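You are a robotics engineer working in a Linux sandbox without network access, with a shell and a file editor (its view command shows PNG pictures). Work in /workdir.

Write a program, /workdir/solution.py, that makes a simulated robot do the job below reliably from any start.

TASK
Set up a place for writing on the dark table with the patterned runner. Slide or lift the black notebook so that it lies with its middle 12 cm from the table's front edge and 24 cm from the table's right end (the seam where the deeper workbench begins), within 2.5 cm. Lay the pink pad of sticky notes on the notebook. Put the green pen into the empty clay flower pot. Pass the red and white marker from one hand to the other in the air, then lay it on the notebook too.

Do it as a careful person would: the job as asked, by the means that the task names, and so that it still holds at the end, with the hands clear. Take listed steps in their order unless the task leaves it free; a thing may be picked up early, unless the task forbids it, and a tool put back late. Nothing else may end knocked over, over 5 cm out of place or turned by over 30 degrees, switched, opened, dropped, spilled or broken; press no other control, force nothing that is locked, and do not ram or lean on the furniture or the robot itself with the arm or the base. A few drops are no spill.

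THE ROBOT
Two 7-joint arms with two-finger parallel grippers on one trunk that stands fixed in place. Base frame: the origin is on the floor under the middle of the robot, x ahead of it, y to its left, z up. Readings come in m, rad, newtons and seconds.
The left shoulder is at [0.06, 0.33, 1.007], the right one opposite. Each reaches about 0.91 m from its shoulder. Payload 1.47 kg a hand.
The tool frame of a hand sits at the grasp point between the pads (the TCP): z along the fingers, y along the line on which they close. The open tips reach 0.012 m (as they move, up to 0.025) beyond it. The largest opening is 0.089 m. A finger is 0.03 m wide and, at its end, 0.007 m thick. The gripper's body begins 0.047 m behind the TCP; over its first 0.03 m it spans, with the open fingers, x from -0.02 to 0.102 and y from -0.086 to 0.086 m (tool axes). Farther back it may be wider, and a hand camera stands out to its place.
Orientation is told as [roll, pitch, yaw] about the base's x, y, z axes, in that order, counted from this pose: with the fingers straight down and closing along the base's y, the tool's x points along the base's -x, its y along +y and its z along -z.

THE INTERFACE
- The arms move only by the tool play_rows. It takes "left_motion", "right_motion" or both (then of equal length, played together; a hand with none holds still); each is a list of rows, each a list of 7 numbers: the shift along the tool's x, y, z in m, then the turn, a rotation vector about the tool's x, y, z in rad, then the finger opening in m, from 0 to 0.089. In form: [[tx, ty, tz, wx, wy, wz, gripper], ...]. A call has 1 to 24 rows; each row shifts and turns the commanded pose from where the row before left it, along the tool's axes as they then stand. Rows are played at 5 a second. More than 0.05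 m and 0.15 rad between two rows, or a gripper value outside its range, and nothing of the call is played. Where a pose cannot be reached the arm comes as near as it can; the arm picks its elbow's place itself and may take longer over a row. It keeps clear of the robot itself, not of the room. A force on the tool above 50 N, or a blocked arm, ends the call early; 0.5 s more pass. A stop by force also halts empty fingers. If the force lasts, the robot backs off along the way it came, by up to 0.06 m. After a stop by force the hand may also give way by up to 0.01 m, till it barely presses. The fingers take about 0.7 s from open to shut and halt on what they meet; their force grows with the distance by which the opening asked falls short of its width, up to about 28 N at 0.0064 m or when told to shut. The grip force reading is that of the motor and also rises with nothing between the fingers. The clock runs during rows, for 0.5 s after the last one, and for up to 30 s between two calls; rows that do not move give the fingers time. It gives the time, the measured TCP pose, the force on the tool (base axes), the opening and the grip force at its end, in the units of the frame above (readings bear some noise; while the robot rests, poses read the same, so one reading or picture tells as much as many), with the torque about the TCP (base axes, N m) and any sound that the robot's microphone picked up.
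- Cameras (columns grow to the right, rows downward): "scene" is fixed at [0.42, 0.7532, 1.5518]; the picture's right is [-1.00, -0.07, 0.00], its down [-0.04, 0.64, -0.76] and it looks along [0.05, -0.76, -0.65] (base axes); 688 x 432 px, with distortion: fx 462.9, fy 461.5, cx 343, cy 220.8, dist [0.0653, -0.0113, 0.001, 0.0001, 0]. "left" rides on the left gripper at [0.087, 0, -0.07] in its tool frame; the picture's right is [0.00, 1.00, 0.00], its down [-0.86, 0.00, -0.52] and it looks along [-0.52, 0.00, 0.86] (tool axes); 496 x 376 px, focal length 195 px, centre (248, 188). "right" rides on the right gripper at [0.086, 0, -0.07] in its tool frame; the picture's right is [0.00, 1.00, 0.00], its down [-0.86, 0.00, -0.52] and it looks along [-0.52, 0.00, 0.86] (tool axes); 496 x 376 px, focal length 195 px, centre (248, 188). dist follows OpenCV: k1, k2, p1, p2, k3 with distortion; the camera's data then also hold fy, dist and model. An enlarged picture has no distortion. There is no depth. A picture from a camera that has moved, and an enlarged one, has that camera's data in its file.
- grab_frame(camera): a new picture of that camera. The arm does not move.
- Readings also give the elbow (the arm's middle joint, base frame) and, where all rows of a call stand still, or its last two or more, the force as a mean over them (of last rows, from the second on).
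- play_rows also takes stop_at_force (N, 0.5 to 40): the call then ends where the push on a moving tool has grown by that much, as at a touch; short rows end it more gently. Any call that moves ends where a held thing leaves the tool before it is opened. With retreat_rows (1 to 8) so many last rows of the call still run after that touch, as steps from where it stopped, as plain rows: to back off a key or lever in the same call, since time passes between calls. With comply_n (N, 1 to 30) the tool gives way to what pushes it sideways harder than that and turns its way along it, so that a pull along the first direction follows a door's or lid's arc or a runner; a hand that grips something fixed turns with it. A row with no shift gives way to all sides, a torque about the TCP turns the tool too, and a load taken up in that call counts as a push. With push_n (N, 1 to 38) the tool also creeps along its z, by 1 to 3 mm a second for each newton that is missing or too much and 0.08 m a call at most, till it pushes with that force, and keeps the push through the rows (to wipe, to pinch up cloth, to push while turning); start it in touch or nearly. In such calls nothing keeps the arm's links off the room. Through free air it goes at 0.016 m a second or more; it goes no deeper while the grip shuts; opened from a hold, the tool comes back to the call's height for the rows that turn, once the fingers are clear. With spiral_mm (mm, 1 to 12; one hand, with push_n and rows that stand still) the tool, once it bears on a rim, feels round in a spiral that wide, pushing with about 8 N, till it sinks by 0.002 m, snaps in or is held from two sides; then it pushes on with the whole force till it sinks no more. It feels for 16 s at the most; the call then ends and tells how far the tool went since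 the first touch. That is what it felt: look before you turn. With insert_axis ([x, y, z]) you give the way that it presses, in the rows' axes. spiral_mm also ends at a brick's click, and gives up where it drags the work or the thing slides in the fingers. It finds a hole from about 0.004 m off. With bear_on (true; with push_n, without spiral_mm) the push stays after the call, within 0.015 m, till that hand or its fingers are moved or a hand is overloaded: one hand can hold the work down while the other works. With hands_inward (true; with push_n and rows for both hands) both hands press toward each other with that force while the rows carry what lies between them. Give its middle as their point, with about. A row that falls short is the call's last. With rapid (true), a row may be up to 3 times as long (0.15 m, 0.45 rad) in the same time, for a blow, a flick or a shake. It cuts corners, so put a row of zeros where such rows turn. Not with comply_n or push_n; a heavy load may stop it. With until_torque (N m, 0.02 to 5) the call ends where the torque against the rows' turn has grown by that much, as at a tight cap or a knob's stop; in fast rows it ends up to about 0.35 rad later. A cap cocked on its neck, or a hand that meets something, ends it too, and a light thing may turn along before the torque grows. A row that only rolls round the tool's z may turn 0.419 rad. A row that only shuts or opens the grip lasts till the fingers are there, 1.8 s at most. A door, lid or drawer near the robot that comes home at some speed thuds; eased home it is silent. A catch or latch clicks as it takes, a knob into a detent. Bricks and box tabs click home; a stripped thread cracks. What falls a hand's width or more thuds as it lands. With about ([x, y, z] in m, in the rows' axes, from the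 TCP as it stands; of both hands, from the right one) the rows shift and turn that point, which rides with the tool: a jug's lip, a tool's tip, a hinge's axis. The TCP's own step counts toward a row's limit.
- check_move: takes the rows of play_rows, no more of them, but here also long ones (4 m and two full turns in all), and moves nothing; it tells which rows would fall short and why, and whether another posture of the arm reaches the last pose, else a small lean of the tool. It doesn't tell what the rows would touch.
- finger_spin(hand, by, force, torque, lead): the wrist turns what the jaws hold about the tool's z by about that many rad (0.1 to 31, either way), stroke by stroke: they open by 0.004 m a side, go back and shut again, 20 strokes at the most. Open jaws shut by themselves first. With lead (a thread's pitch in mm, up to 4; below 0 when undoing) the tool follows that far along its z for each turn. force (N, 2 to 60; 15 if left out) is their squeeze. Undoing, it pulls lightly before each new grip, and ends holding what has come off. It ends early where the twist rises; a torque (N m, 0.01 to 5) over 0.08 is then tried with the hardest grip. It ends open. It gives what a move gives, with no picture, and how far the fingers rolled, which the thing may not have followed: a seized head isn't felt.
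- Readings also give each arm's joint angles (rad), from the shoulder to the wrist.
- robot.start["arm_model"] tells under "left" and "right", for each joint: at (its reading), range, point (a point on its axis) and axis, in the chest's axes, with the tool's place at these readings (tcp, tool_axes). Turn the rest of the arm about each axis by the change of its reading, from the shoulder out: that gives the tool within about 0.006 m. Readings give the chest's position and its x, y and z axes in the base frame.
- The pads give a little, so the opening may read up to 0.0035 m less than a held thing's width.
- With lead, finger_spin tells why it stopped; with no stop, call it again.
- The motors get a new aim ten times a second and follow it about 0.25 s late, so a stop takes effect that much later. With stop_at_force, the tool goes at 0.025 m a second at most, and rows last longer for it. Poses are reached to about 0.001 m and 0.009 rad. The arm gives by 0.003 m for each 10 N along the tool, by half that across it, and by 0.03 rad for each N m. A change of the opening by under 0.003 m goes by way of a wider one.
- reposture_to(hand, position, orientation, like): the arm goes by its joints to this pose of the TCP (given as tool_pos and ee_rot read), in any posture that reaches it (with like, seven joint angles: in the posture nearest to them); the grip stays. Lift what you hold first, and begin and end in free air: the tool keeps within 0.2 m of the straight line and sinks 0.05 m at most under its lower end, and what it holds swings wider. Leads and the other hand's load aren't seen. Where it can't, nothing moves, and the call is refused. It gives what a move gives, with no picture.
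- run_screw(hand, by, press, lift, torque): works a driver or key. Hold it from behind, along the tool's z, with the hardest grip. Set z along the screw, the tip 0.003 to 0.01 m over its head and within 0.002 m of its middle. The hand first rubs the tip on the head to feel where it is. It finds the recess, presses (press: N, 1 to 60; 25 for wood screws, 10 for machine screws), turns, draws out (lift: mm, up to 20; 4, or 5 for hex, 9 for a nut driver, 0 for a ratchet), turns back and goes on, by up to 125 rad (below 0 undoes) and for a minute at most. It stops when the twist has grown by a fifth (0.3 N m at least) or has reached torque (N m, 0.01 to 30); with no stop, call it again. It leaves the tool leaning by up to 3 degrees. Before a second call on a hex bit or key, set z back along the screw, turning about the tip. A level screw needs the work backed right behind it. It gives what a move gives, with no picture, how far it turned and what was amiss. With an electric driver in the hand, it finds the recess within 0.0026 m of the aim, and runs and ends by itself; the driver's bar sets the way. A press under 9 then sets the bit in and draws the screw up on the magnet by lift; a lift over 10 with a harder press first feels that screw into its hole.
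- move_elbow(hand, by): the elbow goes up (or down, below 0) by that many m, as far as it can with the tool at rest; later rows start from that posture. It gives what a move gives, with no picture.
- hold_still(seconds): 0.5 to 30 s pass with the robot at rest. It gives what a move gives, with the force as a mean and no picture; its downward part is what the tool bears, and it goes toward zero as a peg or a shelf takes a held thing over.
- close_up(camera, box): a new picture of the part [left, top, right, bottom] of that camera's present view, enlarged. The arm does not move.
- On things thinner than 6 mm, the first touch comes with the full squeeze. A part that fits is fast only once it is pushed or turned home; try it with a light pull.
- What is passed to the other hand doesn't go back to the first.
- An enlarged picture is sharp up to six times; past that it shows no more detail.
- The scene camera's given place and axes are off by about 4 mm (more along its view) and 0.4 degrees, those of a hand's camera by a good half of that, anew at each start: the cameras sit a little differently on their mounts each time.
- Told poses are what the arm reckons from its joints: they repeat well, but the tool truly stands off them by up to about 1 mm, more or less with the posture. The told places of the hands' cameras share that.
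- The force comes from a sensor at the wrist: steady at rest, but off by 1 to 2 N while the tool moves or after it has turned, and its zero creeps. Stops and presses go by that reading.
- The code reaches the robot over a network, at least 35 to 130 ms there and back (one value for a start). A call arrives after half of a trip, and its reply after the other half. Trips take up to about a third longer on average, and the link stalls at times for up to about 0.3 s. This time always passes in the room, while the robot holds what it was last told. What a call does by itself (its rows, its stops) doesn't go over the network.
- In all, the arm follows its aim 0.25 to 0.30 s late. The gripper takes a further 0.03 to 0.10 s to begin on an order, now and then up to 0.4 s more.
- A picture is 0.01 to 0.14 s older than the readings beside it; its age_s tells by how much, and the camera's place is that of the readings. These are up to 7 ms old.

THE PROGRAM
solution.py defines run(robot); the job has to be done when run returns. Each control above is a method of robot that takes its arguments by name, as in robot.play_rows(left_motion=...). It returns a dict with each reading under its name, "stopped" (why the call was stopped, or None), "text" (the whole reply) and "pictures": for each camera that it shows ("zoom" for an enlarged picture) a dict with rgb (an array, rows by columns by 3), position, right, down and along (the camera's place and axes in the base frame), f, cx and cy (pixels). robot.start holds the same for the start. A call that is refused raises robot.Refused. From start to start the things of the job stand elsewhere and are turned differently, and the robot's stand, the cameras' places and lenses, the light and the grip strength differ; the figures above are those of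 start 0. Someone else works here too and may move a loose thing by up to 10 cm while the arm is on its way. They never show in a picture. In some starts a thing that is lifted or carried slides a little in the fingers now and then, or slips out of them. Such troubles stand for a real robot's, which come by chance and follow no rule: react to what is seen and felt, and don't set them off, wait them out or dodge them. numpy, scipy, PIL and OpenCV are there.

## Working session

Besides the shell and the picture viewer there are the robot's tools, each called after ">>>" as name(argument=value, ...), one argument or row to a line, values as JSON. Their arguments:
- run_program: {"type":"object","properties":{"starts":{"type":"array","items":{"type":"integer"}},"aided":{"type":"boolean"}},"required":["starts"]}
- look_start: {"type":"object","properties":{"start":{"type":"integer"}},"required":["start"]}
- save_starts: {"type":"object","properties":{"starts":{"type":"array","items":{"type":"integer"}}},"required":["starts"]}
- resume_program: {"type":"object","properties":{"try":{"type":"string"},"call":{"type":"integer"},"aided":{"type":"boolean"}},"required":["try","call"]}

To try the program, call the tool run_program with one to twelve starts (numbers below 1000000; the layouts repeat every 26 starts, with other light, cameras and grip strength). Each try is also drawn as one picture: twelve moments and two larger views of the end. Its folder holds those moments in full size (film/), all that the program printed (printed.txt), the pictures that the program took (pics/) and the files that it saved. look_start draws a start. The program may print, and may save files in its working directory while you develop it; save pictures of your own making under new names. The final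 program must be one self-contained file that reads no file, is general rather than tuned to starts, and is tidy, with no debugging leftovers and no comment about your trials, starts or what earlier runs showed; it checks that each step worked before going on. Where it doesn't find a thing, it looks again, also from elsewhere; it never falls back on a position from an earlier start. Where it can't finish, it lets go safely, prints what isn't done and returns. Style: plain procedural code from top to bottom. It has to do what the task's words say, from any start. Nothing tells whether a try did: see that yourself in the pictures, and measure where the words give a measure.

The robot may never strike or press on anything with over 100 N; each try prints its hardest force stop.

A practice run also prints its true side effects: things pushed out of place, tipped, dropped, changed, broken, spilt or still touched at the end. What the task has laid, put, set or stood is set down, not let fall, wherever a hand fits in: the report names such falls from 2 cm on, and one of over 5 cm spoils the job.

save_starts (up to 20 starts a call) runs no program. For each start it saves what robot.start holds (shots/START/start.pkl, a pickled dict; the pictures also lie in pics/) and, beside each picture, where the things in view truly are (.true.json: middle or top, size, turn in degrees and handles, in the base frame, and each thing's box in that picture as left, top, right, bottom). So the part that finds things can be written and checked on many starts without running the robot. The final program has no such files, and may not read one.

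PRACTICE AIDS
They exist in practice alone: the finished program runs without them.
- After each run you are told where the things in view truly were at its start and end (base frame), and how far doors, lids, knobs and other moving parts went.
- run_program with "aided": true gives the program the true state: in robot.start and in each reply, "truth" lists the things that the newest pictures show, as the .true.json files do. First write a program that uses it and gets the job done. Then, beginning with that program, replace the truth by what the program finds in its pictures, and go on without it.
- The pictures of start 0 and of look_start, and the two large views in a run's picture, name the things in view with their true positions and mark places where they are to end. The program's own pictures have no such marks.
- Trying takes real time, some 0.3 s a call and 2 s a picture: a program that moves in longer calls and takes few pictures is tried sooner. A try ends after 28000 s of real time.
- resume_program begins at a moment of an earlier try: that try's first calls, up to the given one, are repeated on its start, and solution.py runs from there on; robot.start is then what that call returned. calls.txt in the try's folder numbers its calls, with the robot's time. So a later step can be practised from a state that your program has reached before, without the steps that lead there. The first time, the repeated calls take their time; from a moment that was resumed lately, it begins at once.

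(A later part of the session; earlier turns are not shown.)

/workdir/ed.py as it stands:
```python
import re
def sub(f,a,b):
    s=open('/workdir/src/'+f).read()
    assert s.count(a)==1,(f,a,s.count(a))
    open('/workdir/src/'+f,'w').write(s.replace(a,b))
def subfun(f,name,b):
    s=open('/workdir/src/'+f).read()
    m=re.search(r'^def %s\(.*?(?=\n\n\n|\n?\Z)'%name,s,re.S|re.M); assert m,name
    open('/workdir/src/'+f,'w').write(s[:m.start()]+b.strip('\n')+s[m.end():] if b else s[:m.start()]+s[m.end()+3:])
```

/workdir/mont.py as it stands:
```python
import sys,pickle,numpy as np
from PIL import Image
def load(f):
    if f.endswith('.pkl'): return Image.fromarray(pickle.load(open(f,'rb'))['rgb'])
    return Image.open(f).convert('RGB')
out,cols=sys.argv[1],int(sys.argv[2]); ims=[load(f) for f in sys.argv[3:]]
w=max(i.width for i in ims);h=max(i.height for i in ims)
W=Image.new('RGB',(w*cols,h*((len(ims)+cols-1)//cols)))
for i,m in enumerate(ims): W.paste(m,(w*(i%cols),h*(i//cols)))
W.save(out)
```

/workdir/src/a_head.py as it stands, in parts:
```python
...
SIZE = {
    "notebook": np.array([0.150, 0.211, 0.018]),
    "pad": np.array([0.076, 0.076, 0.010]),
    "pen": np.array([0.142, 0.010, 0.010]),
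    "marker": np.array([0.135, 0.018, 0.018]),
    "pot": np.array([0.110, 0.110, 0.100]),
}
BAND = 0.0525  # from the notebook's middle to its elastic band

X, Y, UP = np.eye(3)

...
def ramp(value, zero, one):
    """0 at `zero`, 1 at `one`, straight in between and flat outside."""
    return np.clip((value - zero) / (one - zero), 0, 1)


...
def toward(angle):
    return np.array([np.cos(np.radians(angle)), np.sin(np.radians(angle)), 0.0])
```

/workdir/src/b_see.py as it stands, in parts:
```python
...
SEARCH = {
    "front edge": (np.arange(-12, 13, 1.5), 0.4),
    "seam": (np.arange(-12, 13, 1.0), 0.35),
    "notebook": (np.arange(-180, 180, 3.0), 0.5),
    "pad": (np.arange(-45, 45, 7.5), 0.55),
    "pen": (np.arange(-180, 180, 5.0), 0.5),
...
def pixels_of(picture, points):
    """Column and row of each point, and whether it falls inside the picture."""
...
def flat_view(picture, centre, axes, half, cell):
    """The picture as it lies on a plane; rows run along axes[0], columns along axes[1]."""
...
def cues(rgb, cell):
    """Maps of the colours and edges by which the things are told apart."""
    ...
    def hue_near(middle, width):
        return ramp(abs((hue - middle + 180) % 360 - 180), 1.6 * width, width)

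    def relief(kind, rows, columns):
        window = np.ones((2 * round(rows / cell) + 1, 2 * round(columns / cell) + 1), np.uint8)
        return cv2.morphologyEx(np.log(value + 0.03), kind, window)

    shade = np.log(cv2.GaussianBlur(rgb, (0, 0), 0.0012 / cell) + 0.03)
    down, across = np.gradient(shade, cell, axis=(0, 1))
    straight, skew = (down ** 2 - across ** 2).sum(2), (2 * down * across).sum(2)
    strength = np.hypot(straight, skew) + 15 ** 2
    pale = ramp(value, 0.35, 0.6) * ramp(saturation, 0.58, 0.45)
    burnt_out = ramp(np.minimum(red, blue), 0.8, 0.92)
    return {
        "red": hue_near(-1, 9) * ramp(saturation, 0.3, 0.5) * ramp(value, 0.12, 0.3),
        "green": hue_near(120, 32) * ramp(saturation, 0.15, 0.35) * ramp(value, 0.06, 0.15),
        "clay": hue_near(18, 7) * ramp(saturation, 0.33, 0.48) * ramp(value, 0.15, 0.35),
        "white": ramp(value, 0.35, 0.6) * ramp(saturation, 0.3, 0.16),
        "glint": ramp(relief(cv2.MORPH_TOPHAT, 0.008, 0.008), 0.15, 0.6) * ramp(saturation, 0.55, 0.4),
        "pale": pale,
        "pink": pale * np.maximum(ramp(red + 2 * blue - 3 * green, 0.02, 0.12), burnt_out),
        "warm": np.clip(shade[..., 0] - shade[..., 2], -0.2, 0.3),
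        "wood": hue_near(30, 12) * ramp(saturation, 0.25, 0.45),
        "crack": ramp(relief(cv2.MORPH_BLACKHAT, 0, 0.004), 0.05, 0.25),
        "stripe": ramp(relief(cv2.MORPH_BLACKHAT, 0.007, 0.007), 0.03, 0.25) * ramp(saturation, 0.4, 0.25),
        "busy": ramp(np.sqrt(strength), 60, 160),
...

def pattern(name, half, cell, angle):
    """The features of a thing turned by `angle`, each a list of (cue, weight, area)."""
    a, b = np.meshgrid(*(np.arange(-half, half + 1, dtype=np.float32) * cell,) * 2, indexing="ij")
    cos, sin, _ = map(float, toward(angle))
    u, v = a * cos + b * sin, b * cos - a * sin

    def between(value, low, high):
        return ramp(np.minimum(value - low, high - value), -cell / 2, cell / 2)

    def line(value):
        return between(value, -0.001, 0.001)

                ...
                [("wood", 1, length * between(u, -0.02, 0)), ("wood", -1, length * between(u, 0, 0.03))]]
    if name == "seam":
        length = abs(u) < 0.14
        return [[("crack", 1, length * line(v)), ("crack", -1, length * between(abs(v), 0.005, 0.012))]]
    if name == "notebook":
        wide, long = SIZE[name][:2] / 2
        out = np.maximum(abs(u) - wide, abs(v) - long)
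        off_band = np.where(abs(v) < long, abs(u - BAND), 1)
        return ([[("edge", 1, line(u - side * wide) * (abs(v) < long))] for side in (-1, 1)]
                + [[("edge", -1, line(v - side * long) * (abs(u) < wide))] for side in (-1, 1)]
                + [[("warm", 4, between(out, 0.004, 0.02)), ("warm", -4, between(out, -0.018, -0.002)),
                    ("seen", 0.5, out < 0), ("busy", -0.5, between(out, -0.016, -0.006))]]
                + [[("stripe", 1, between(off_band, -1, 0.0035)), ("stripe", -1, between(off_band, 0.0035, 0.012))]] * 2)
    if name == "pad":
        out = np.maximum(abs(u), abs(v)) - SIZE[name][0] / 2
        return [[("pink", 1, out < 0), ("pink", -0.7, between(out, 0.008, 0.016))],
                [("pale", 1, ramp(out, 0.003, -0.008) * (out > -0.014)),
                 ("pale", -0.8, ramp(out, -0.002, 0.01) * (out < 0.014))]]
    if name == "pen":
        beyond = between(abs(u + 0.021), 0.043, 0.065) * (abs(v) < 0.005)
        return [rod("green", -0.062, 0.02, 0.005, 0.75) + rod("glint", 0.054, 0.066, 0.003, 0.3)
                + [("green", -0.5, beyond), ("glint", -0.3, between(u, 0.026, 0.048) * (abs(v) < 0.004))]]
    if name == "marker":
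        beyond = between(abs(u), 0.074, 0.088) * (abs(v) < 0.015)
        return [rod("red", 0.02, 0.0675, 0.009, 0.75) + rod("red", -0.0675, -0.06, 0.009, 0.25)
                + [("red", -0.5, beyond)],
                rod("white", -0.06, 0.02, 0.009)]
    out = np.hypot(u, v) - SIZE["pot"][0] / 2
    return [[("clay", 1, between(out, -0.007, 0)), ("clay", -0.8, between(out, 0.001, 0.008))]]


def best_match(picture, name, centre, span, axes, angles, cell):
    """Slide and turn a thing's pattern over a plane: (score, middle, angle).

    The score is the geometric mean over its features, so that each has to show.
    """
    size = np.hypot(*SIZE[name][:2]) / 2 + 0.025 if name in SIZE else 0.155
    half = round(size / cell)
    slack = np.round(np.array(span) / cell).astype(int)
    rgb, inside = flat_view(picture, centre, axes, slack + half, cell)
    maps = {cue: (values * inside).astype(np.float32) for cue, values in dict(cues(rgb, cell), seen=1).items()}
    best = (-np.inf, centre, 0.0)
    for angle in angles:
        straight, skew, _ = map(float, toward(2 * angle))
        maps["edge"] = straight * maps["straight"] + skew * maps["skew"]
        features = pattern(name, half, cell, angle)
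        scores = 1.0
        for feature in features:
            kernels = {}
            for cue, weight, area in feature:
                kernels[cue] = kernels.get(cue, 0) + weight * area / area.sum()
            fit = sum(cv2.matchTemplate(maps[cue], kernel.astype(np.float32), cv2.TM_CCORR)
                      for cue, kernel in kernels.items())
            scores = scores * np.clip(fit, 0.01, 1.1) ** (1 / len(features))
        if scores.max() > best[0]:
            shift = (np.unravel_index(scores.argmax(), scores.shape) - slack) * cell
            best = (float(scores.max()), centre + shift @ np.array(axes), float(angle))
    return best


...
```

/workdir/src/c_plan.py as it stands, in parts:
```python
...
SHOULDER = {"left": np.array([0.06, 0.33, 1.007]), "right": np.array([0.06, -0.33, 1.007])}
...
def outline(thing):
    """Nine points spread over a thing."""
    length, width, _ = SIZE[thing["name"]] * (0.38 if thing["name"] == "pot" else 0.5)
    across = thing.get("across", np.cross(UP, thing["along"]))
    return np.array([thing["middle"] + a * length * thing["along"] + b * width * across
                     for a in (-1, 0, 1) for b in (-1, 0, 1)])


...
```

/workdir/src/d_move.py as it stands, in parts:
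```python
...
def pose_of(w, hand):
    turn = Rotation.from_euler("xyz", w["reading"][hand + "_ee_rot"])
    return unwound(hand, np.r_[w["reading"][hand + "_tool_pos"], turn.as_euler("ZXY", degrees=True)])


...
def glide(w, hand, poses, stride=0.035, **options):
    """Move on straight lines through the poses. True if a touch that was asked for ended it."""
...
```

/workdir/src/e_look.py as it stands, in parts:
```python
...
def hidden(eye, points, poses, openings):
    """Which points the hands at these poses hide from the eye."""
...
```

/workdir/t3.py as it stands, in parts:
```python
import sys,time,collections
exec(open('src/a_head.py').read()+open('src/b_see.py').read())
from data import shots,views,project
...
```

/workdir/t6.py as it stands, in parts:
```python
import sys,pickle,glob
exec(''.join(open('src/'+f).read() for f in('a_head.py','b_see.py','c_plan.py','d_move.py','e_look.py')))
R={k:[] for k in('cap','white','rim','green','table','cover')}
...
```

```bash
cd /workdir && cat > L <<'E'
#!/bin/sh
sed -n "$2p" /workdir/runs/$1/log.txt | grep -vE '^ *-> False|locate|snap|glide.*arr|^ *park (left|right)$' | sed 's/  */ /g; s/, /,/g; s/0\.\([0-9][0-9][0-9]\)[0-9]/.\1/g; s/stopped in row/stop/; s/ (\(left\|right\) hand)//' | cut -c1-${3:-135}
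E
chmod +x L; ./L 008_start4 262,280; echo; ./L 008_start4 418,429;  sed -n 418,429p runs/008_start4/log.txt | grep locate; echo; ./L 008_start4 474,488; echo; ./L 008_start4 684,699; echo; ./L 008_start4 1000,1020; echo; ./L 008_start4 1085,1116; echo; ./L 008_start5 568,585
```

```text
 take_hold left {pad [.692 .188 .908] [.988 -.151 .000] .882 .900}
 set_fingers left .062 3
 #92 t 139.4 [.692,.188,.919] w .075 F [-0.3,0.1,0.2] q [0.0,0.7,0.3,1.2,-0.2,1.2,1.7] 
 TRUE pad [0.693,0.192,0.905] 171.0 0 
 withdraw left {'up': 0.04}
 #93 t 140.8 [.692,.188,.958] w .075 F [-0.3,0.2,-0.6] q [0.0,0.7,0.3,1.1,-0.2,1.3,1.7] 
 TRUE pad [0.692,0.192,0.944] 171.0 0 INHAND [ 3 -1 3]
lay_down left (([.602 -.089 .917] 45.0000 3.0100)) .918 (notebook)
 travel left [.594 -.088 .959 270 0 -0]
 TRUE pad [0.692,0.192,0.945] 171.0 0 
 #95 t 143.3 [.667,0.119,1.0378] w .062 F [-0.1,-2.1,-0.6] q [0.2,0.7,0.3,0.9,-0.2,1.6,1.9] stop 9: the held thing left the tool; the c
 TRUE pad [0.69,0.194,0.905] 172.0 0 INHAND [ 77 13 122]
 !! glide RuntimeError('the pad is not in the left hand')
 !! travel RuntimeError('the pad is not in the left hand')
!! lay_down RuntimeError('the pad is not in the left hand')

 travel left [.635 .380 .972 108 0 -7]
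 #141 t 206.7 [.634,.380,.972] w .086 F [-0.1,0.3,0.4] q [-0.2,0.4,0.2,1.5,-0.2,1.3,-1.2] 
!! pick_up RuntimeError('the pen is no longer where it was')
  locate pic32 pot [0.6988 0.0419 0.9990] (0.0400 0.0400) -> None
  locate pic32 pot [0.7010 0.0081 0.9990] (0.2200 0.5200) -> None
  locate pic32 marker [0.7400 -0.3407 0.9090] (0.0400 0.0400) -> None
  locate pic32 marker [0.7010 0.0081 0.9090] (0.2200 0.5200) -> None
  locate pic32 marker [0.7010 0.0081 0.9270] (0.2200 0.5200) -> None
  locate pic33 pen [0.6478 0.3433 0.9050] (0.0400 0.0400) -> {pen [0.6472 0.3403 0.9050] [0.3024 -0.9532 0.0000] 0.8668}

 glide left ([.634 .377 .927 108 0 -7]) .004 {'stop_at_force': 4}
 #157 t 223.4 [.635,.378,.927] w .034 F [0.1,-0.3,0.2] q [-0.3,0.4,0.3,1.6,-0.2,1.2,-1.2] 
 take_hold left {pen [.646 .340 .905] [.302 -.953 .000] .881 .900}
 set_fingers left .000 3
 #158 t 225.2 [0.635,.377,.927] w 0.012 F [0.1,0.1,0.1] q [-0.3,0.4,0.3,1.6,-0.2,1.2,-1.2] 
 TRUE pen [0.646,0.341,0.905] -73.0 4 
 withdraw left {'up': 0.04}
 #159 t 227.2 [.634,.377,.967] w 0.0 F [0.1,0.1,0.0] q [-0.3,0.4,0.3,1.5,-0.2,1.3,-1.2] 
 TRUE pen [0.643,0.34,0.906] -71.0 90 INHAND [ 4 3 39]
 !! glide RuntimeError('the pen is not in the left hand')
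 !! withdraw RuntimeError('the pen is not in the left hand')
!! pick_up RuntimeError('the pen is not in the left hand')

 set_fingers left .062 3
 #221 t 310.4 [.620,-0.185,0.941] w .075 F [-0.3,-0.2,0.2] q [0.9,0.9,-0.2,1.0,-0.2,1.0,0.9] 
 TRUE pad [0.633,-0.184,0.923] -180.0 0 
 withdraw left {'up': 0.04}
 #222 t 311.8 [.620,-.185,0.981] w .075 F [0.3,0.2,-0.4] q [0.9,0.9,-0.2,0.9,-0.2,1.1,0.9] 
 TRUE pad [0.633,-0.184,0.963] -180.0 0 INHAND [ 1 -1 4]
lay_down left (([.602 -.089 .917] 45.0000 3.0100)) .918 (notebook)
 travel left [.607 -.095 .963 180 0 28]
 #224 t 314.3 [.607,-.095,.962] w .061 F [0.1,-0.1,0.0] q [0.9,0.5,-0.2,1.5,-0.3,0.8,0.9] stop 4: the held thing left the tool; the com
 TRUE pad [0.617,-0.104,0.923] 178.0 0 INHAND [-12 9 21]
 !! glide RuntimeError('the pad is not in the left hand')
 !! travel RuntimeError('the pad is not in the left hand')
!! lay_down RuntimeError('the pad is not in the left hand')

 set_fingers right .040 5
 #319 t 446.7 [.597,-.235,1.0278] w .039 F [-0.2,0.3,0.1] q [-0.7,0.5,0.7,1.5,0.5,1.5,-0.4] 
 TRUE marker [0.638,-0.211,1.015] 16.0 50 INHAND [ 3 -1 0]
 -> {marker [.632 -.212 1.0161] 1.0071 [.966 .257 .000]}
 withdraw right {'back': 0.09}
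 #320 t 448.9 [.614,-.301,1.0855] w .039 F [-0.2,0.2,0.0] q [-0.7,0.7,0.7,1.1,0.4,1.8,-0.3] 
 park right
 travel right [.360 -.420 1.2000 195 0 0]
 #322 t 452.6 [.360,-.419,1.2008] w .039 F [-0.1,0.2,0.3] q [-1.0,-0.5,0.4,1.8,0.2,1.8,-0.8] 
 TRUE marker [0.638,-0.212,1.015] 16.0 50 INHAND [ 3 -1 1]
lay_down left (([.622 -.200 .917] 15.0000 .800)) .918 (notebook)
 travel left [.587 -.189 .968 15 -15 -0]
 !! travel RuntimeError('the left hand finds no clear way')
!! lay_down RuntimeError('the left hand finds no clear way')
free_hands 
 park right
 lay_down left (([.751 .008 .900] 90 .749)) .900

 take_hold left {marker [.596 .207 .909] [.999 .020 .000] .847 .900}
 set_fingers left .004 3
 #344 t 482.4 [.556,.206,.925] w .016 F [0.2,0.0,0.1] q [0.4,0.2,-0.2,1.9,0.0,1.0,0.2] 
 TRUE marker [0.603,0.209,0.909] 2.0 109 
 withdraw left {'up': 0.04}
 #345 t 483.8 [.557,0.207,0.966] w .016 F [0.3,0.0,-0.1] q [0.4,0.1,-0.2,1.9,0.0,1.1,0.2] 
 TRUE marker [0.601,0.209,0.93] 2.0 117 INHAND [ 4 -1 19]
lay_down left (([.622 -.200 .917] 15.0000 .800)) .918 (notebook)
 travel left [.582 -.191 .967 195 15 -0]
 #347 t 489.5 [.550,-.160,1.0794] w .016 F [-0.1,0.2,0.9] q [0.8,0.7,-0.1,0.8,0.2,1.4,1.0] 
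 TRUE marker [0.595,-0.158,1.045] 10.0 102 INHAND [ 4 -1 19]
 #348 t 491.1 [.581,-.191,0.968] w .016 F [-0.4,0.1,0.6] q [0.8,0.9,-0.1,0.8,0.2,1.2,0.9] 
 TRUE marker [0.627,-0.186,0.939] 13.0 105 INHAND [ 6 -1 13]
 glide left ([.582 -.191 .936 195 15 -0]) .004 {'stop_at_force': 3}
 #349 t 492.4 [.581,-.191,0.961] w .016 F [-0.3,-0.2,-0.3] q [0.8,0.9,-0.1,0.8,0.2,1.2,0.9] stop 4: the force on the tool changed by as
 TRUE marker [0.628,-0.185,0.935] 14.0 108 INHAND [ 7 -1 10]
 -> True
 glide left ([.581 -.191 .962 195 15 -0])
 #350 t 493.2 [.581,-.191,.963] w .016 F [0.1,-0.1,-0.3] q [0.8,0.9,-0.1,0.8,0.2,1.2,1.0] 
 TRUE marker [0.627,-0.185,0.937] 14.0 108 INHAND [ 6 -1 10]
 let_go left
 set_fingers left .040 5
 #351 t 495.3 [.581,-.191,.963] w .039 F [0.0,0.0,0.1] q [0.8,0.9,-0.1,0.8,0.2,1.2,1.0] 
 TRUE marker [0.635,-0.23,0.927] 11.0 36 MOVED [ 8 -45 -10] turn -3
 -> {marker [.620 -.185 .947] .938 [.967 .254 .000]}
 withdraw left {'back': 0.05}

 #194 t 272.5 [0.541,-0.218,1.0686] w .040 F [0.1,0.1,-0.2] q [-1.5,0.7,1.7,1.9,0.2,1.1,0.1] 
 TRUE marker [0.587,-0.207,1.056] 2.0 49 INHAND [1 0 2]
 -> {marker [.580 -.204 1.0566] 1.0476 [1.0000 .005 .000]}
 withdraw right {'back': 0.09}
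 #195 t 274.7 [.540,-.286,1.1264] w .040 F [0.1,0.4,0.1] q [-1.5,0.7,1.7,1.7,0.2,1.4,0.1] 
 park right
 travel right [.360 -.420 1.2000 180 0 0]
 #197 t 277.1 [.360,-.421,1.1993] w .040 F [-0.3,-0.1,-0.3] q [-2.2,0.7,2.5,1.8,-0.4,1.9,0.2] 
 swing right [.360 -.420 1.2000 180 0 0]
 #198 t 280.8 [.360,-.419,1.2] w .040 F [-0.2,0.0,0.0] q [-0.3,-0.4,-0.0,1.8,-0.0,1.8,-0.3] 
lay_down left (([.571 -.253 .917] 14.5200 .800)) .918 (notebook)
 travel left [.532 -.239 .967 15 -15 0]
 !! travel RuntimeError('the left hand finds no clear way')
!! lay_down RuntimeError('the left hand finds no clear way')
```

```bash
cd /workdir && python3 - <<'E'
from ed import *
sub('b_see.py','''    pale = ramp(value, 0.35, 0.6) * ramp(saturation, 0.58, 0.45)
''','''    light = ramp(value - float(np.clip(np.median(value), 0.22, 0.55)), 0.12, 0.36)
    pale = light * ramp(saturation, 0.58, 0.45)
''')
sub('b_see.py','''hue_near(-1, 9) * ramp(saturation, 0.3, 0.5) * ramp(value, 0.12, 0.3)''','''hue_near(-1 + 4 * glare, 9) * ramp(saturation + 0.12 * glare, 0.3, 0.5) * ramp(value, 0.12, 0.3)''')
sub('b_see.py','''hue_near(18, 7) * ramp(saturation, 0.33, 0.48) * ramp(value, 0.15, 0.35)''','''hue_near(18 + 8 * glare, 7) * ramp(saturation + 0.08 * glare, 0.33, 0.48) * ramp(value, 0.15, 0.35)''')
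sub('b_see.py','''"white": ramp(value, 0.35, 0.6) * ramp''','''"white": light * ramp''')
sub('b_see.py','''    burnt_out =''','''    glare = ramp(value, 0.7, 1.0)  # bright reds fade and turn yellowish
    burnt_out =''')
subfun('b_see.py','locate','''
def locate(picture, name, centre, span, axes=(X, Y), in_hand=False):
    """Find a thing on a plane within `span` of `centre`, or return None.

    A thing in a hand is partly hidden, and points roughly along axes[0].
    """
    angles, least = SEARCH[name]
    if in_hand:
        angles, least = angles[abs(angles) <= 60], 0.55 * least
    _, middle, angle = best_match(picture, name, centre, span, axes, angles, 0.002 if name == "seam" else 0.003)
    nearby = angle + np.linspace(-0.8, 0.8, 11) * (angles[1] - angles[0]) if len(angles) > 1 else angles
    score, middle, angle = best_match(picture, name, middle, (0.007, 0.007), axes, nearby, 0.0008)
    if score < least:
        return None
    return {"name": name, "middle": middle, "along": toward(angle)[:2] @ np.array(axes), "score": score}
''')
E
cat > t9.py <<'E'
# per-feature scores of the notebook at its true place
import sys,pickle,glob
exec(''.join(open('src/'+f).read() for f in('a_head.py','b_see.py','c_plan.py','d_move.py','e_look.py')))
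np.set_printoptions(precision=2,suppress=True,linewidth=200)
R=[];seen=set();F=[]
for f in sorted(glob.glob('runs/00[78]_*/p0[1-9]*.pkl')):
    p=pickle.load(open(f,'rb')); T=p['truth']['black notebook']; c=np.array(T['centre'])+0.008*UP
    key=(f[:16],)+tuple(np.round(np.r_[p['position'],c,p['truth']['sticky notes']['centre']],2))
    if key in seen or np.linalg.norm((p['position']-c)[:2])>0.15: continue
    seen.add(key)
    pts=outline({'name':'notebook','middle':c,'along':toward(T['yaw'])})
    if (pixels_of(p,pts)[2]&~hidden(p['position'],pts,[pose_of(p,h) for h in SHOULDER],[p['reading'][h+'_grip_width'] for h in SHOULDER])).sum()<8: continue
    _,c,a=best_match(p,'notebook',c,(0.003,0.003),(X,Y),[T['yaw']-.5,T['yaw'],T['yaw']+.5],0.0008)
    rgb,ins=flat_view(p,c,(X,Y),(190,190),0.0008); m={k:v*ins for k,v in dict(cues(rgb,0.0008),seen=1).items()}
    m['edge']=toward(2*a)[0]*m['straight']+toward(2*a)[1]*m['skew']
    R.append([sum(wt*(m[cue]*ar).sum()/ar.sum() for cue,wt,ar in ft) for ft in pattern('notebook',190,0.0008,a)]); F.append(f)
R=np.array(R); print(len(R)); print(np.percentile(R,[0,10,50,90],axis=0))
S=np.exp(np.log(np.clip(R,0.01,1.1)).mean(1))
for i in np.argsort(S)[:6]: print(F[i],round(S[i],2),R[i])
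E
python3 t9.py
```

```text
96
[[ 0.08  0.33 -0.08  0.06  0.69  0.49  0.49]
 [ 0.38  0.58  0.31  0.41  0.9   0.6   0.6 ]
 [ 0.63  0.71  0.47  0.63  1.02  0.79  0.79]
 [ 0.8   0.86  0.63  0.73  1.17  0.88  0.88]]
runs/008_start4/p067.pkl 0.28 [ 0.1   0.63 -0.08  0.61  0.86  0.65  0.65]
runs/008_start4/p060.pkl 0.3 [0.08 0.57 0.22 0.06 0.89 0.63 0.63]
runs/008_start4/p055.pkl 0.44 [0.37 0.45 0.22 0.31 0.92 0.55 0.55]
runs/008_start3/p046.pkl 0.45 [0.26 0.51 0.38 0.21 0.69 0.73 0.73]
runs/008_start4/p048.pkl 0.54 [0.62 0.54 0.2  0.29 0.98 0.83 0.83]
runs/008_start2/p043.pkl 0.54 [0.5  0.7  0.34 0.23 0.91 0.74 0.74]
```

```bash
cd /workdir && python3 - <<'E'
from ed import *
s=open('src/b_see.py').read()
i=s.index('        return ([[("edge", 1, line(u - side'); j=s.index('    if name == "pad":')
s=s[:i]+'''        sides = [("edge", 0.8, line(u - side * wide) * (abs(v) < long)) for side in (-1, 1)]
        sides += [("edge", -0.8, line(v - side * long) * (abs(u) < wide)) for side in (-1, 1)]
        band = [("stripe", 1, between(off_band, -1, 0.0035)), ("stripe", -1, between(off_band, 0.0035, 0.012))]
        cooler = [("warm", 4, between(out, 0.004, 0.02)), ("warm", -4, between(out, -0.018, -0.002)),
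                  ("seen", 0.5, out < 0), ("busy", -0.5, between(out, -0.016, -0.006))]
        return [[side, ("seen", 0.2, out < 0)] for side in sides] + [band, band, cooler]
'''+s[j:]
open('src/b_see.py','w').write(s)
E
(python3 t9.py > /tmp/a.txt; python3 t7.py pot,marker runs/008_start{2,4,6} >> /tmp/a.txt) & python3 t3.py v notebook marker pad pot > /tmp/b.txt; wait; cat /tmp/a.txt; sed -E 's/\/-?[0-9]+( |$)/ /g' /tmp/b.txt
```

```text
96
[[0.2  0.46 0.14 0.25 0.49 0.49 0.69]
 [0.49 0.67 0.44 0.53 0.63 0.63 0.9 ]
 [0.69 0.77 0.57 0.7  0.79 0.79 1.02]
 [0.84 0.89 0.7  0.79 0.89 0.89 1.17]]
runs/008_start4/p067.pkl 0.51 [0.2  0.85 0.14 0.69 0.79 0.79 0.87]
runs/008_start4/p060.pkl 0.51 [0.21 0.83 0.38 0.25 0.78 0.78 0.9 ]
runs/008_start4/p055.pkl 0.55 [0.33 0.68 0.38 0.45 0.67 0.67 0.93]
runs/008_start3/p046.pkl 0.56 [0.41 0.61 0.51 0.37 0.73 0.73 0.69]
runs/008_start4/p054.pkl 0.62 [0.51 0.63 0.59 0.53 0.62 0.62 0.92]
runs/008_start2/p043.pkl 0.63 [0.5  0.8  0.47 0.38 0.79 0.79 0.91]
pot 008_start2 11 med 0.70 3.5 30:0.60/7/0@0.24 31:0.57/14/0@0.32 43:0.46/10/0@0.22
pot 008_start4 7 med 0.68 4.4 19:0.68/10/0@0.24 24:0.68/10/0@0.24 54:0.57/8/0@0.21
pot 008_start6 7 med 0.72 3.3 10:0.44/15/0@0.31
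marker 008_start2 16 med 0.88 2.5 10:0.74/12/1@0.42 21:0.05/42/4@0.41 22:0.02/48/-95@0.41
marker 008_start4 17 med 0.89 2.8 22:0.73/9/2@0.53 54:0.88/6/1@0.21 55:0.85/6/1@0.18 57:0.86/6/1@0.26 64:0.85/6/2@0.28 81:0.87/6/0@0.05 85:0.84/7/0@0.28
marker 008_start6 6 med 0.74 4.4 26:0.83/5/-0@0.24 32:0.60/16/1@0.61
notebook 2.08
   R1 (0.38) 0.46/7.0 (0.38) 0.43/7.1 (0.39) 0.47/6.2 
   R2 0.38/18.4 0.55/7.7 0.39/14.7 0.51/9.4 (0.38) 0.51/10.0 
   R3 (0.35) 0.55/5.4 0.46/11.4 0.53/3.8 0.51/7.9 0.41/3.0 
   R4 (0.35) (0.33) (0.39) (0.35) (0.33) (0.35)
   L1 0.85/1.2 0.84/1.7 0.84/1.2 0.82/1.3 0.85/0.4 0.88/1.9 
   L2 0.85/1.6 0.83/1.3 0.85/1.2 0.83/1.2 0.85/1.0 0.74/1.8 
   L3 0.79/1.6 0.81/1.3 0.82/1.2 0.78/0.6 0.81/1.8 0.82/1.0 
   L4 (0.36) 0.44/1.3 (0.37) (0.39) (0.34) (0.36)
   L5 (0.37) (0.23) (0.34) (0.36) (0.33) (0.36)
   L6 0.76/1.2 0.76/1.7 0.82/1.2 0.73/2.1 0.84/0.3 0.78/1.0 
marker 0.15
   R1 0.93/1.4 0.91/1.4 0.93/2.0 0.92/2.0 0.38/2.4 0.91/6.8 
   R2 0.93/0.3 0.92/2.7 0.93/0.9 0.92/2.8 0.92/1.9 0.92/6.2 
   R3 0.93/0.3 0.90/2.3 0.88/2.9 0.92/1.1 0.91/0.2 0.91/6.8 
   R4 0.92/2.0 0.90/3.8 0.39/4.5 0.90/2.1 0.93/0.6 0.90/6.0 
   L1 (0.17) (0.14) (0.37) (0.16) (0.44) (0.27)
   L2 (0.37) (0.46) (0.34) (0.46) (0.30) (0.31)
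   L3 0.46/0.7 0.74/2.7 (0.36) 0.86/3.8 (0.42) 0.86/5.0 
   L4 (0.18) (0.17) (0.27) (0.14) (0.32) (0.30)
   L5 (0.31) (0.09) (0.35) (0.31) (0.17) (0.12)
   L6 (0.26) 0.46/6.8 (0.33) 0.53/5.2 (0.35) (0.47)
pad 0.08
   R1 (0.17) (0.30) (0.23) (0.23) (0.30) (0.17)
   R2 (0.13) (0.34) (0.41) (0.21) (0.28) (0.28)
   R3 0.52/12.9 0.80/7.0 (0.31) 0.78/7.9 (0.32) (0.19)
   R4 (0.12) (0.25) (0.35) (0.24) (0.33) (0.10)
   L1 0.98/2.8 0.97/1.3 0.97/2.2 0.97/1.0 0.97/1.7 0.97/1.0 
   L2 0.97/2.8 0.97/1.3 0.97/2.2 0.97/1.0 0.97/2.4 0.98/1.0 
   L3 0.96/3.9 0.96/2.2 0.97/3.7 0.96/2.7 0.97/2.4 0.36/1.0 
   L4 0.98/2.2 0.85/1.6 0.98/2.2 0.97/1.6 0.97/1.3 0.98/0.8 
   L5 0.92/4.7 (0.36) 0.86/5.0 0.97/1.0 0.79/3.3 0.93/3.6 
   L6 0.97/2.4 0.97/2.1 0.97/2.0 0.97/1.9 0.97/2.0 0.98/0.2 
pot 0.04
   R1 0.71/5.2 !0.60/14.0 (0.28) !0.52/13.8 (0.35) !0.56/12.1 
   R2 0.70/5.8 !0.57/14.7 (0.37) !0.52/18.8 (0.37) !0.49/14.1 
   R3 0.44/6.2 0.68/2.4 (0.37) 0.68/2.7 !0.54/17.9 0.72/3.2 
   R4 0.34/7.2 (0.11) (0.31) (0.18) (0.06) (0.03)
   L1 (0.22) 0.67/7.8 0.73/0.2 0.75/0.4 0.77/0.8 0.84/2.0 
   L2 (0.32) 0.72/1.3 0.49/2.2 0.71/1.0 0.74/2.1 0.80/1.3 
   L3 0.30/3.4 0.34/3.8 0.39/3.9 0.35/2.3 0.43/3.1 0.42/1.7 
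   L4 (0.06) 0.42/3.9 0.38/3.0 0.34/7.4 0.30/6.6 (0.06)
   L5 (0.05) (0.23) (0.13) (0.23) (0.26) (0.04)
   L6 !0.55/18.0 0.74/2.4 0.63/5.2 0.72/1.0 0.76/0.0 0.82/1.2 
```

```bash
cd /workdir && python3 - <<'E'
from ed import *
sub('b_see.py','''def pattern(name, half, cell, angle):
    """The features of a thing turned by `angle`, each a list of (cue, weight, area)."""''','''def pattern(name, half, cell, angle, eye):
    """The features of a thing turned by `angle` and seen from `eye`, each a list of (cue, weight, area)."""''')
sub('b_see.py','''    out = np.hypot(u, v) - SIZE["pot"][0] / 2
''','''    rings = [(depth / (eye[2] + depth), radius) for depth, radius in POT_RINGS]
    out = np.min([np.hypot(u - k * eye[0], v - k * eye[1]) - (1 - k) * radius for k, radius in rings], axis=0)
''')
sub('b_see.py','''pattern(name, half, cell, angle)
''','''pattern(name, half, cell, angle, eye)
''')
sub('b_see.py','''    best = (-np.inf, centre, 0.0)
''','''    eye = picture["position"] - centre if max(span) < 0.1 else UP
    best = (-np.inf, centre, 0.0)
''')
sub('b_see.py','''    nearby = angle + np.linspace(-0.8, 0.8, 11) * (angles[1] - angles[0]) if len(angles) > 1 else angles
    score, middle, angle = best_match(picture, name, middle, (0.007, 0.007), axes, nearby, 0.0008)
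''','''    if name == "pot":
        span = (0.025, 0.025)
    else:
        span, angles = (0.007, 0.007), angle + np.linspace(-0.8, 0.8, 11) * (angles[1] - angles[0])
    score, middle, angle = best_match(picture, name, middle, span, axes, angles, 0.0008)
''')
sub('a_head.py','''elastic band
''','''elastic band
POT_RINGS = [(0, 0.055), (0.02, 0.054), (0.05, 0.046), (0.075, 0.042), (0.1, 0.038)]  # depth under the rim, radius
''')
E
python3 t7.py pot runs/008_start{2,4,6}; python3 t3.py v pot | sed -E 's/\/-?[0-9]+( |$)/ /g';  python3 t3.py s pot | sed -E 's/\/-?[0-9]+( |$)/ /g'
```

```text
pot 008_start2 11 med 0.85 2.0 30:0.76/5/0@0.24
pot 008_start4 7 med 0.82 3.7 19:0.86/10/0@0.24 24:0.85/9/0@0.24 57:0.84/5/0@0.17
pot 008_start6 7 med 0.87 2.1 10:0.66/8/0@0.31
pot 0.05
   R1 0.87/4.4 0.68/1.5 (0.22) 0.67/1.0 (0.25) 0.71/1.1 
   R2 0.86/3.7 0.72/0.7 (0.23) 0.72/1.1 (0.25) 0.69/1.3 
   R3 0.51/4.0 0.88/2.0 0.44/14.3 0.88/3.8 0.74/1.4 0.91/4.0 
   R4 0.44/4.0 (0.11) (0.23) (0.18) (0.06) (0.02)
   L1 (0.15) 0.79/2.1 0.89/1.3 0.83/1.3 0.87/1.1 0.76/1.3 
   L2 (0.28) 0.90/1.6 0.58/0.9 0.88/0.6 0.88/2.5 0.85/1.8 
   L3 0.37/2.4 0.53/2.4 0.49/4.6 0.47/2.0 0.67/2.4 0.59/2.0 
   L4 (0.04) 0.54/1.6 0.51/1.2 0.41/1.1 0.40/0.6 (0.05)
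   L5 (0.04) (0.23) (0.10) (0.22) (0.26) (0.04)
   L6 0.48/4.0 0.91/2.2 0.78/0.6 0.86/0.6 0.93/1.1 0.79/0.7 
pot 0.05
   ne !0.84/14.3 0.69/11.2 0.86/7.3 0.87/0.6 0.83/11.5 0.70/1.0 0.73/3.2 0.77/10.3 0.75/3.5 0.76/10.1 0.77/8.1 0.86/6.6 0.69/2.2 0.79/8.0 0.78/9.1 0.71/4.0 0.72/6.2 0.75/1.5 0.75/2.8 0.75/2.7 0.68/5.1 0.80/6.8 !0.72/14.2 0.85/6.9 0.76/10.3 0.83/3.9 
```

```bash
cd /workdir && cat > acc.py <<'E'
import sys,re,pickle,numpy as np
NM={'notebook':'black notebook','pad':'sticky notes','pen':'pen','marker':'marker pen','pot':'clay plant pot'}
for d in sys.argv[1:]:
    L=open(d+'/log.txt').read().split('\n'); T={}; out=[]
    for l in L:
        m=re.search(r'TRUE (\w+) \[(.*?)\] (\S+)',l)
        if m: T[m[1]]=(np.array(eval(m[2])),float(m[3]))
        if 'table_corner' in l and '->' in l:
            c=np.array(re.search(r'-> \(\[(.*?)\]',l)[1].split(),float); out.append('corner %s'%np.round((c-T['notebook'][0]+[.05,.511,0])[:2]*1000,1))
        if 'mount_error' in l: out.append('m%s'%np.round(np.array(re.search(r'-> \[(.*?)\]',l)[1].split(),float)*1000).astype(int))
        m=re.search(r'take_hold +(\w+) \{(\w+) \[(.*?)\]',l)
        if m:
            c,y=T[m[2]]; e=np.array(m[3].split(),float)-c; a=np.radians(y); out.append('%s%s(%.0f,%.0f)'%(m[1][0],m[2],1000*(e[0]*np.cos(a)+e[1]*np.sin(a)),1000*(-e[0]*np.sin(a)+e[1]*np.cos(a))))
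    print(d[5:],re.sub(' +',' ',' '.join(out)))
E
python3 acc.py runs/008_*; python3 mont.py pics/m1.png 3 runs/008_start4/p0{19,22,81}.pkl
```

```text
008_start1 m[ 1 -1 -6 -2 -4 4] m[-1 0 2 1 4 0] corner [-2.2 -0.8] lpad(-2,1) lpen(3,2) rmarker(-1,0) lmarker(-0,-1)
008_start2 m[ 2 0 0 2 -6 4] m[ 2 -1 4 1 5 2] corner [-3.5 -2.2] lpad(0,-1)
008_start3 m[ 0 2 -1 1 -1 -3] m[-1 0 0 1 -1 5] corner [1.5 0. ] lpad(1,1) lpen(-2,0) rmarker(2,0) rmarker(-1,0) lmarker(-34,0)
008_start4 m[ 1 0 1 2 0 -1] m[ -1 -1 -8 4 4 -14] corner [ 2. -2.4] lpad(-1,3) lpad(-1,2) lpen(1,1) lpen(-0,-1) lpad(2,1) lpad(1,-0) lpad(2,1) rmarker(-4,2) lmarker(-4,-1) lmarker(-7,-1)
008_start5 m[-1 2 4 -3 -1 3] m[ 2 0 0 0 2 -4] corner [ 0.2 -4.7] lpad(-0,-1) lpen(-1,2) rmarker(-7,0) lmarker(-3,1) lmarker(-3,1)
008_start6 m[ 2 0 0 4 0 -4] m[ 3 -2 7 -5 5 -1] corner [ 3. -2.8] lpad(0,2)
```

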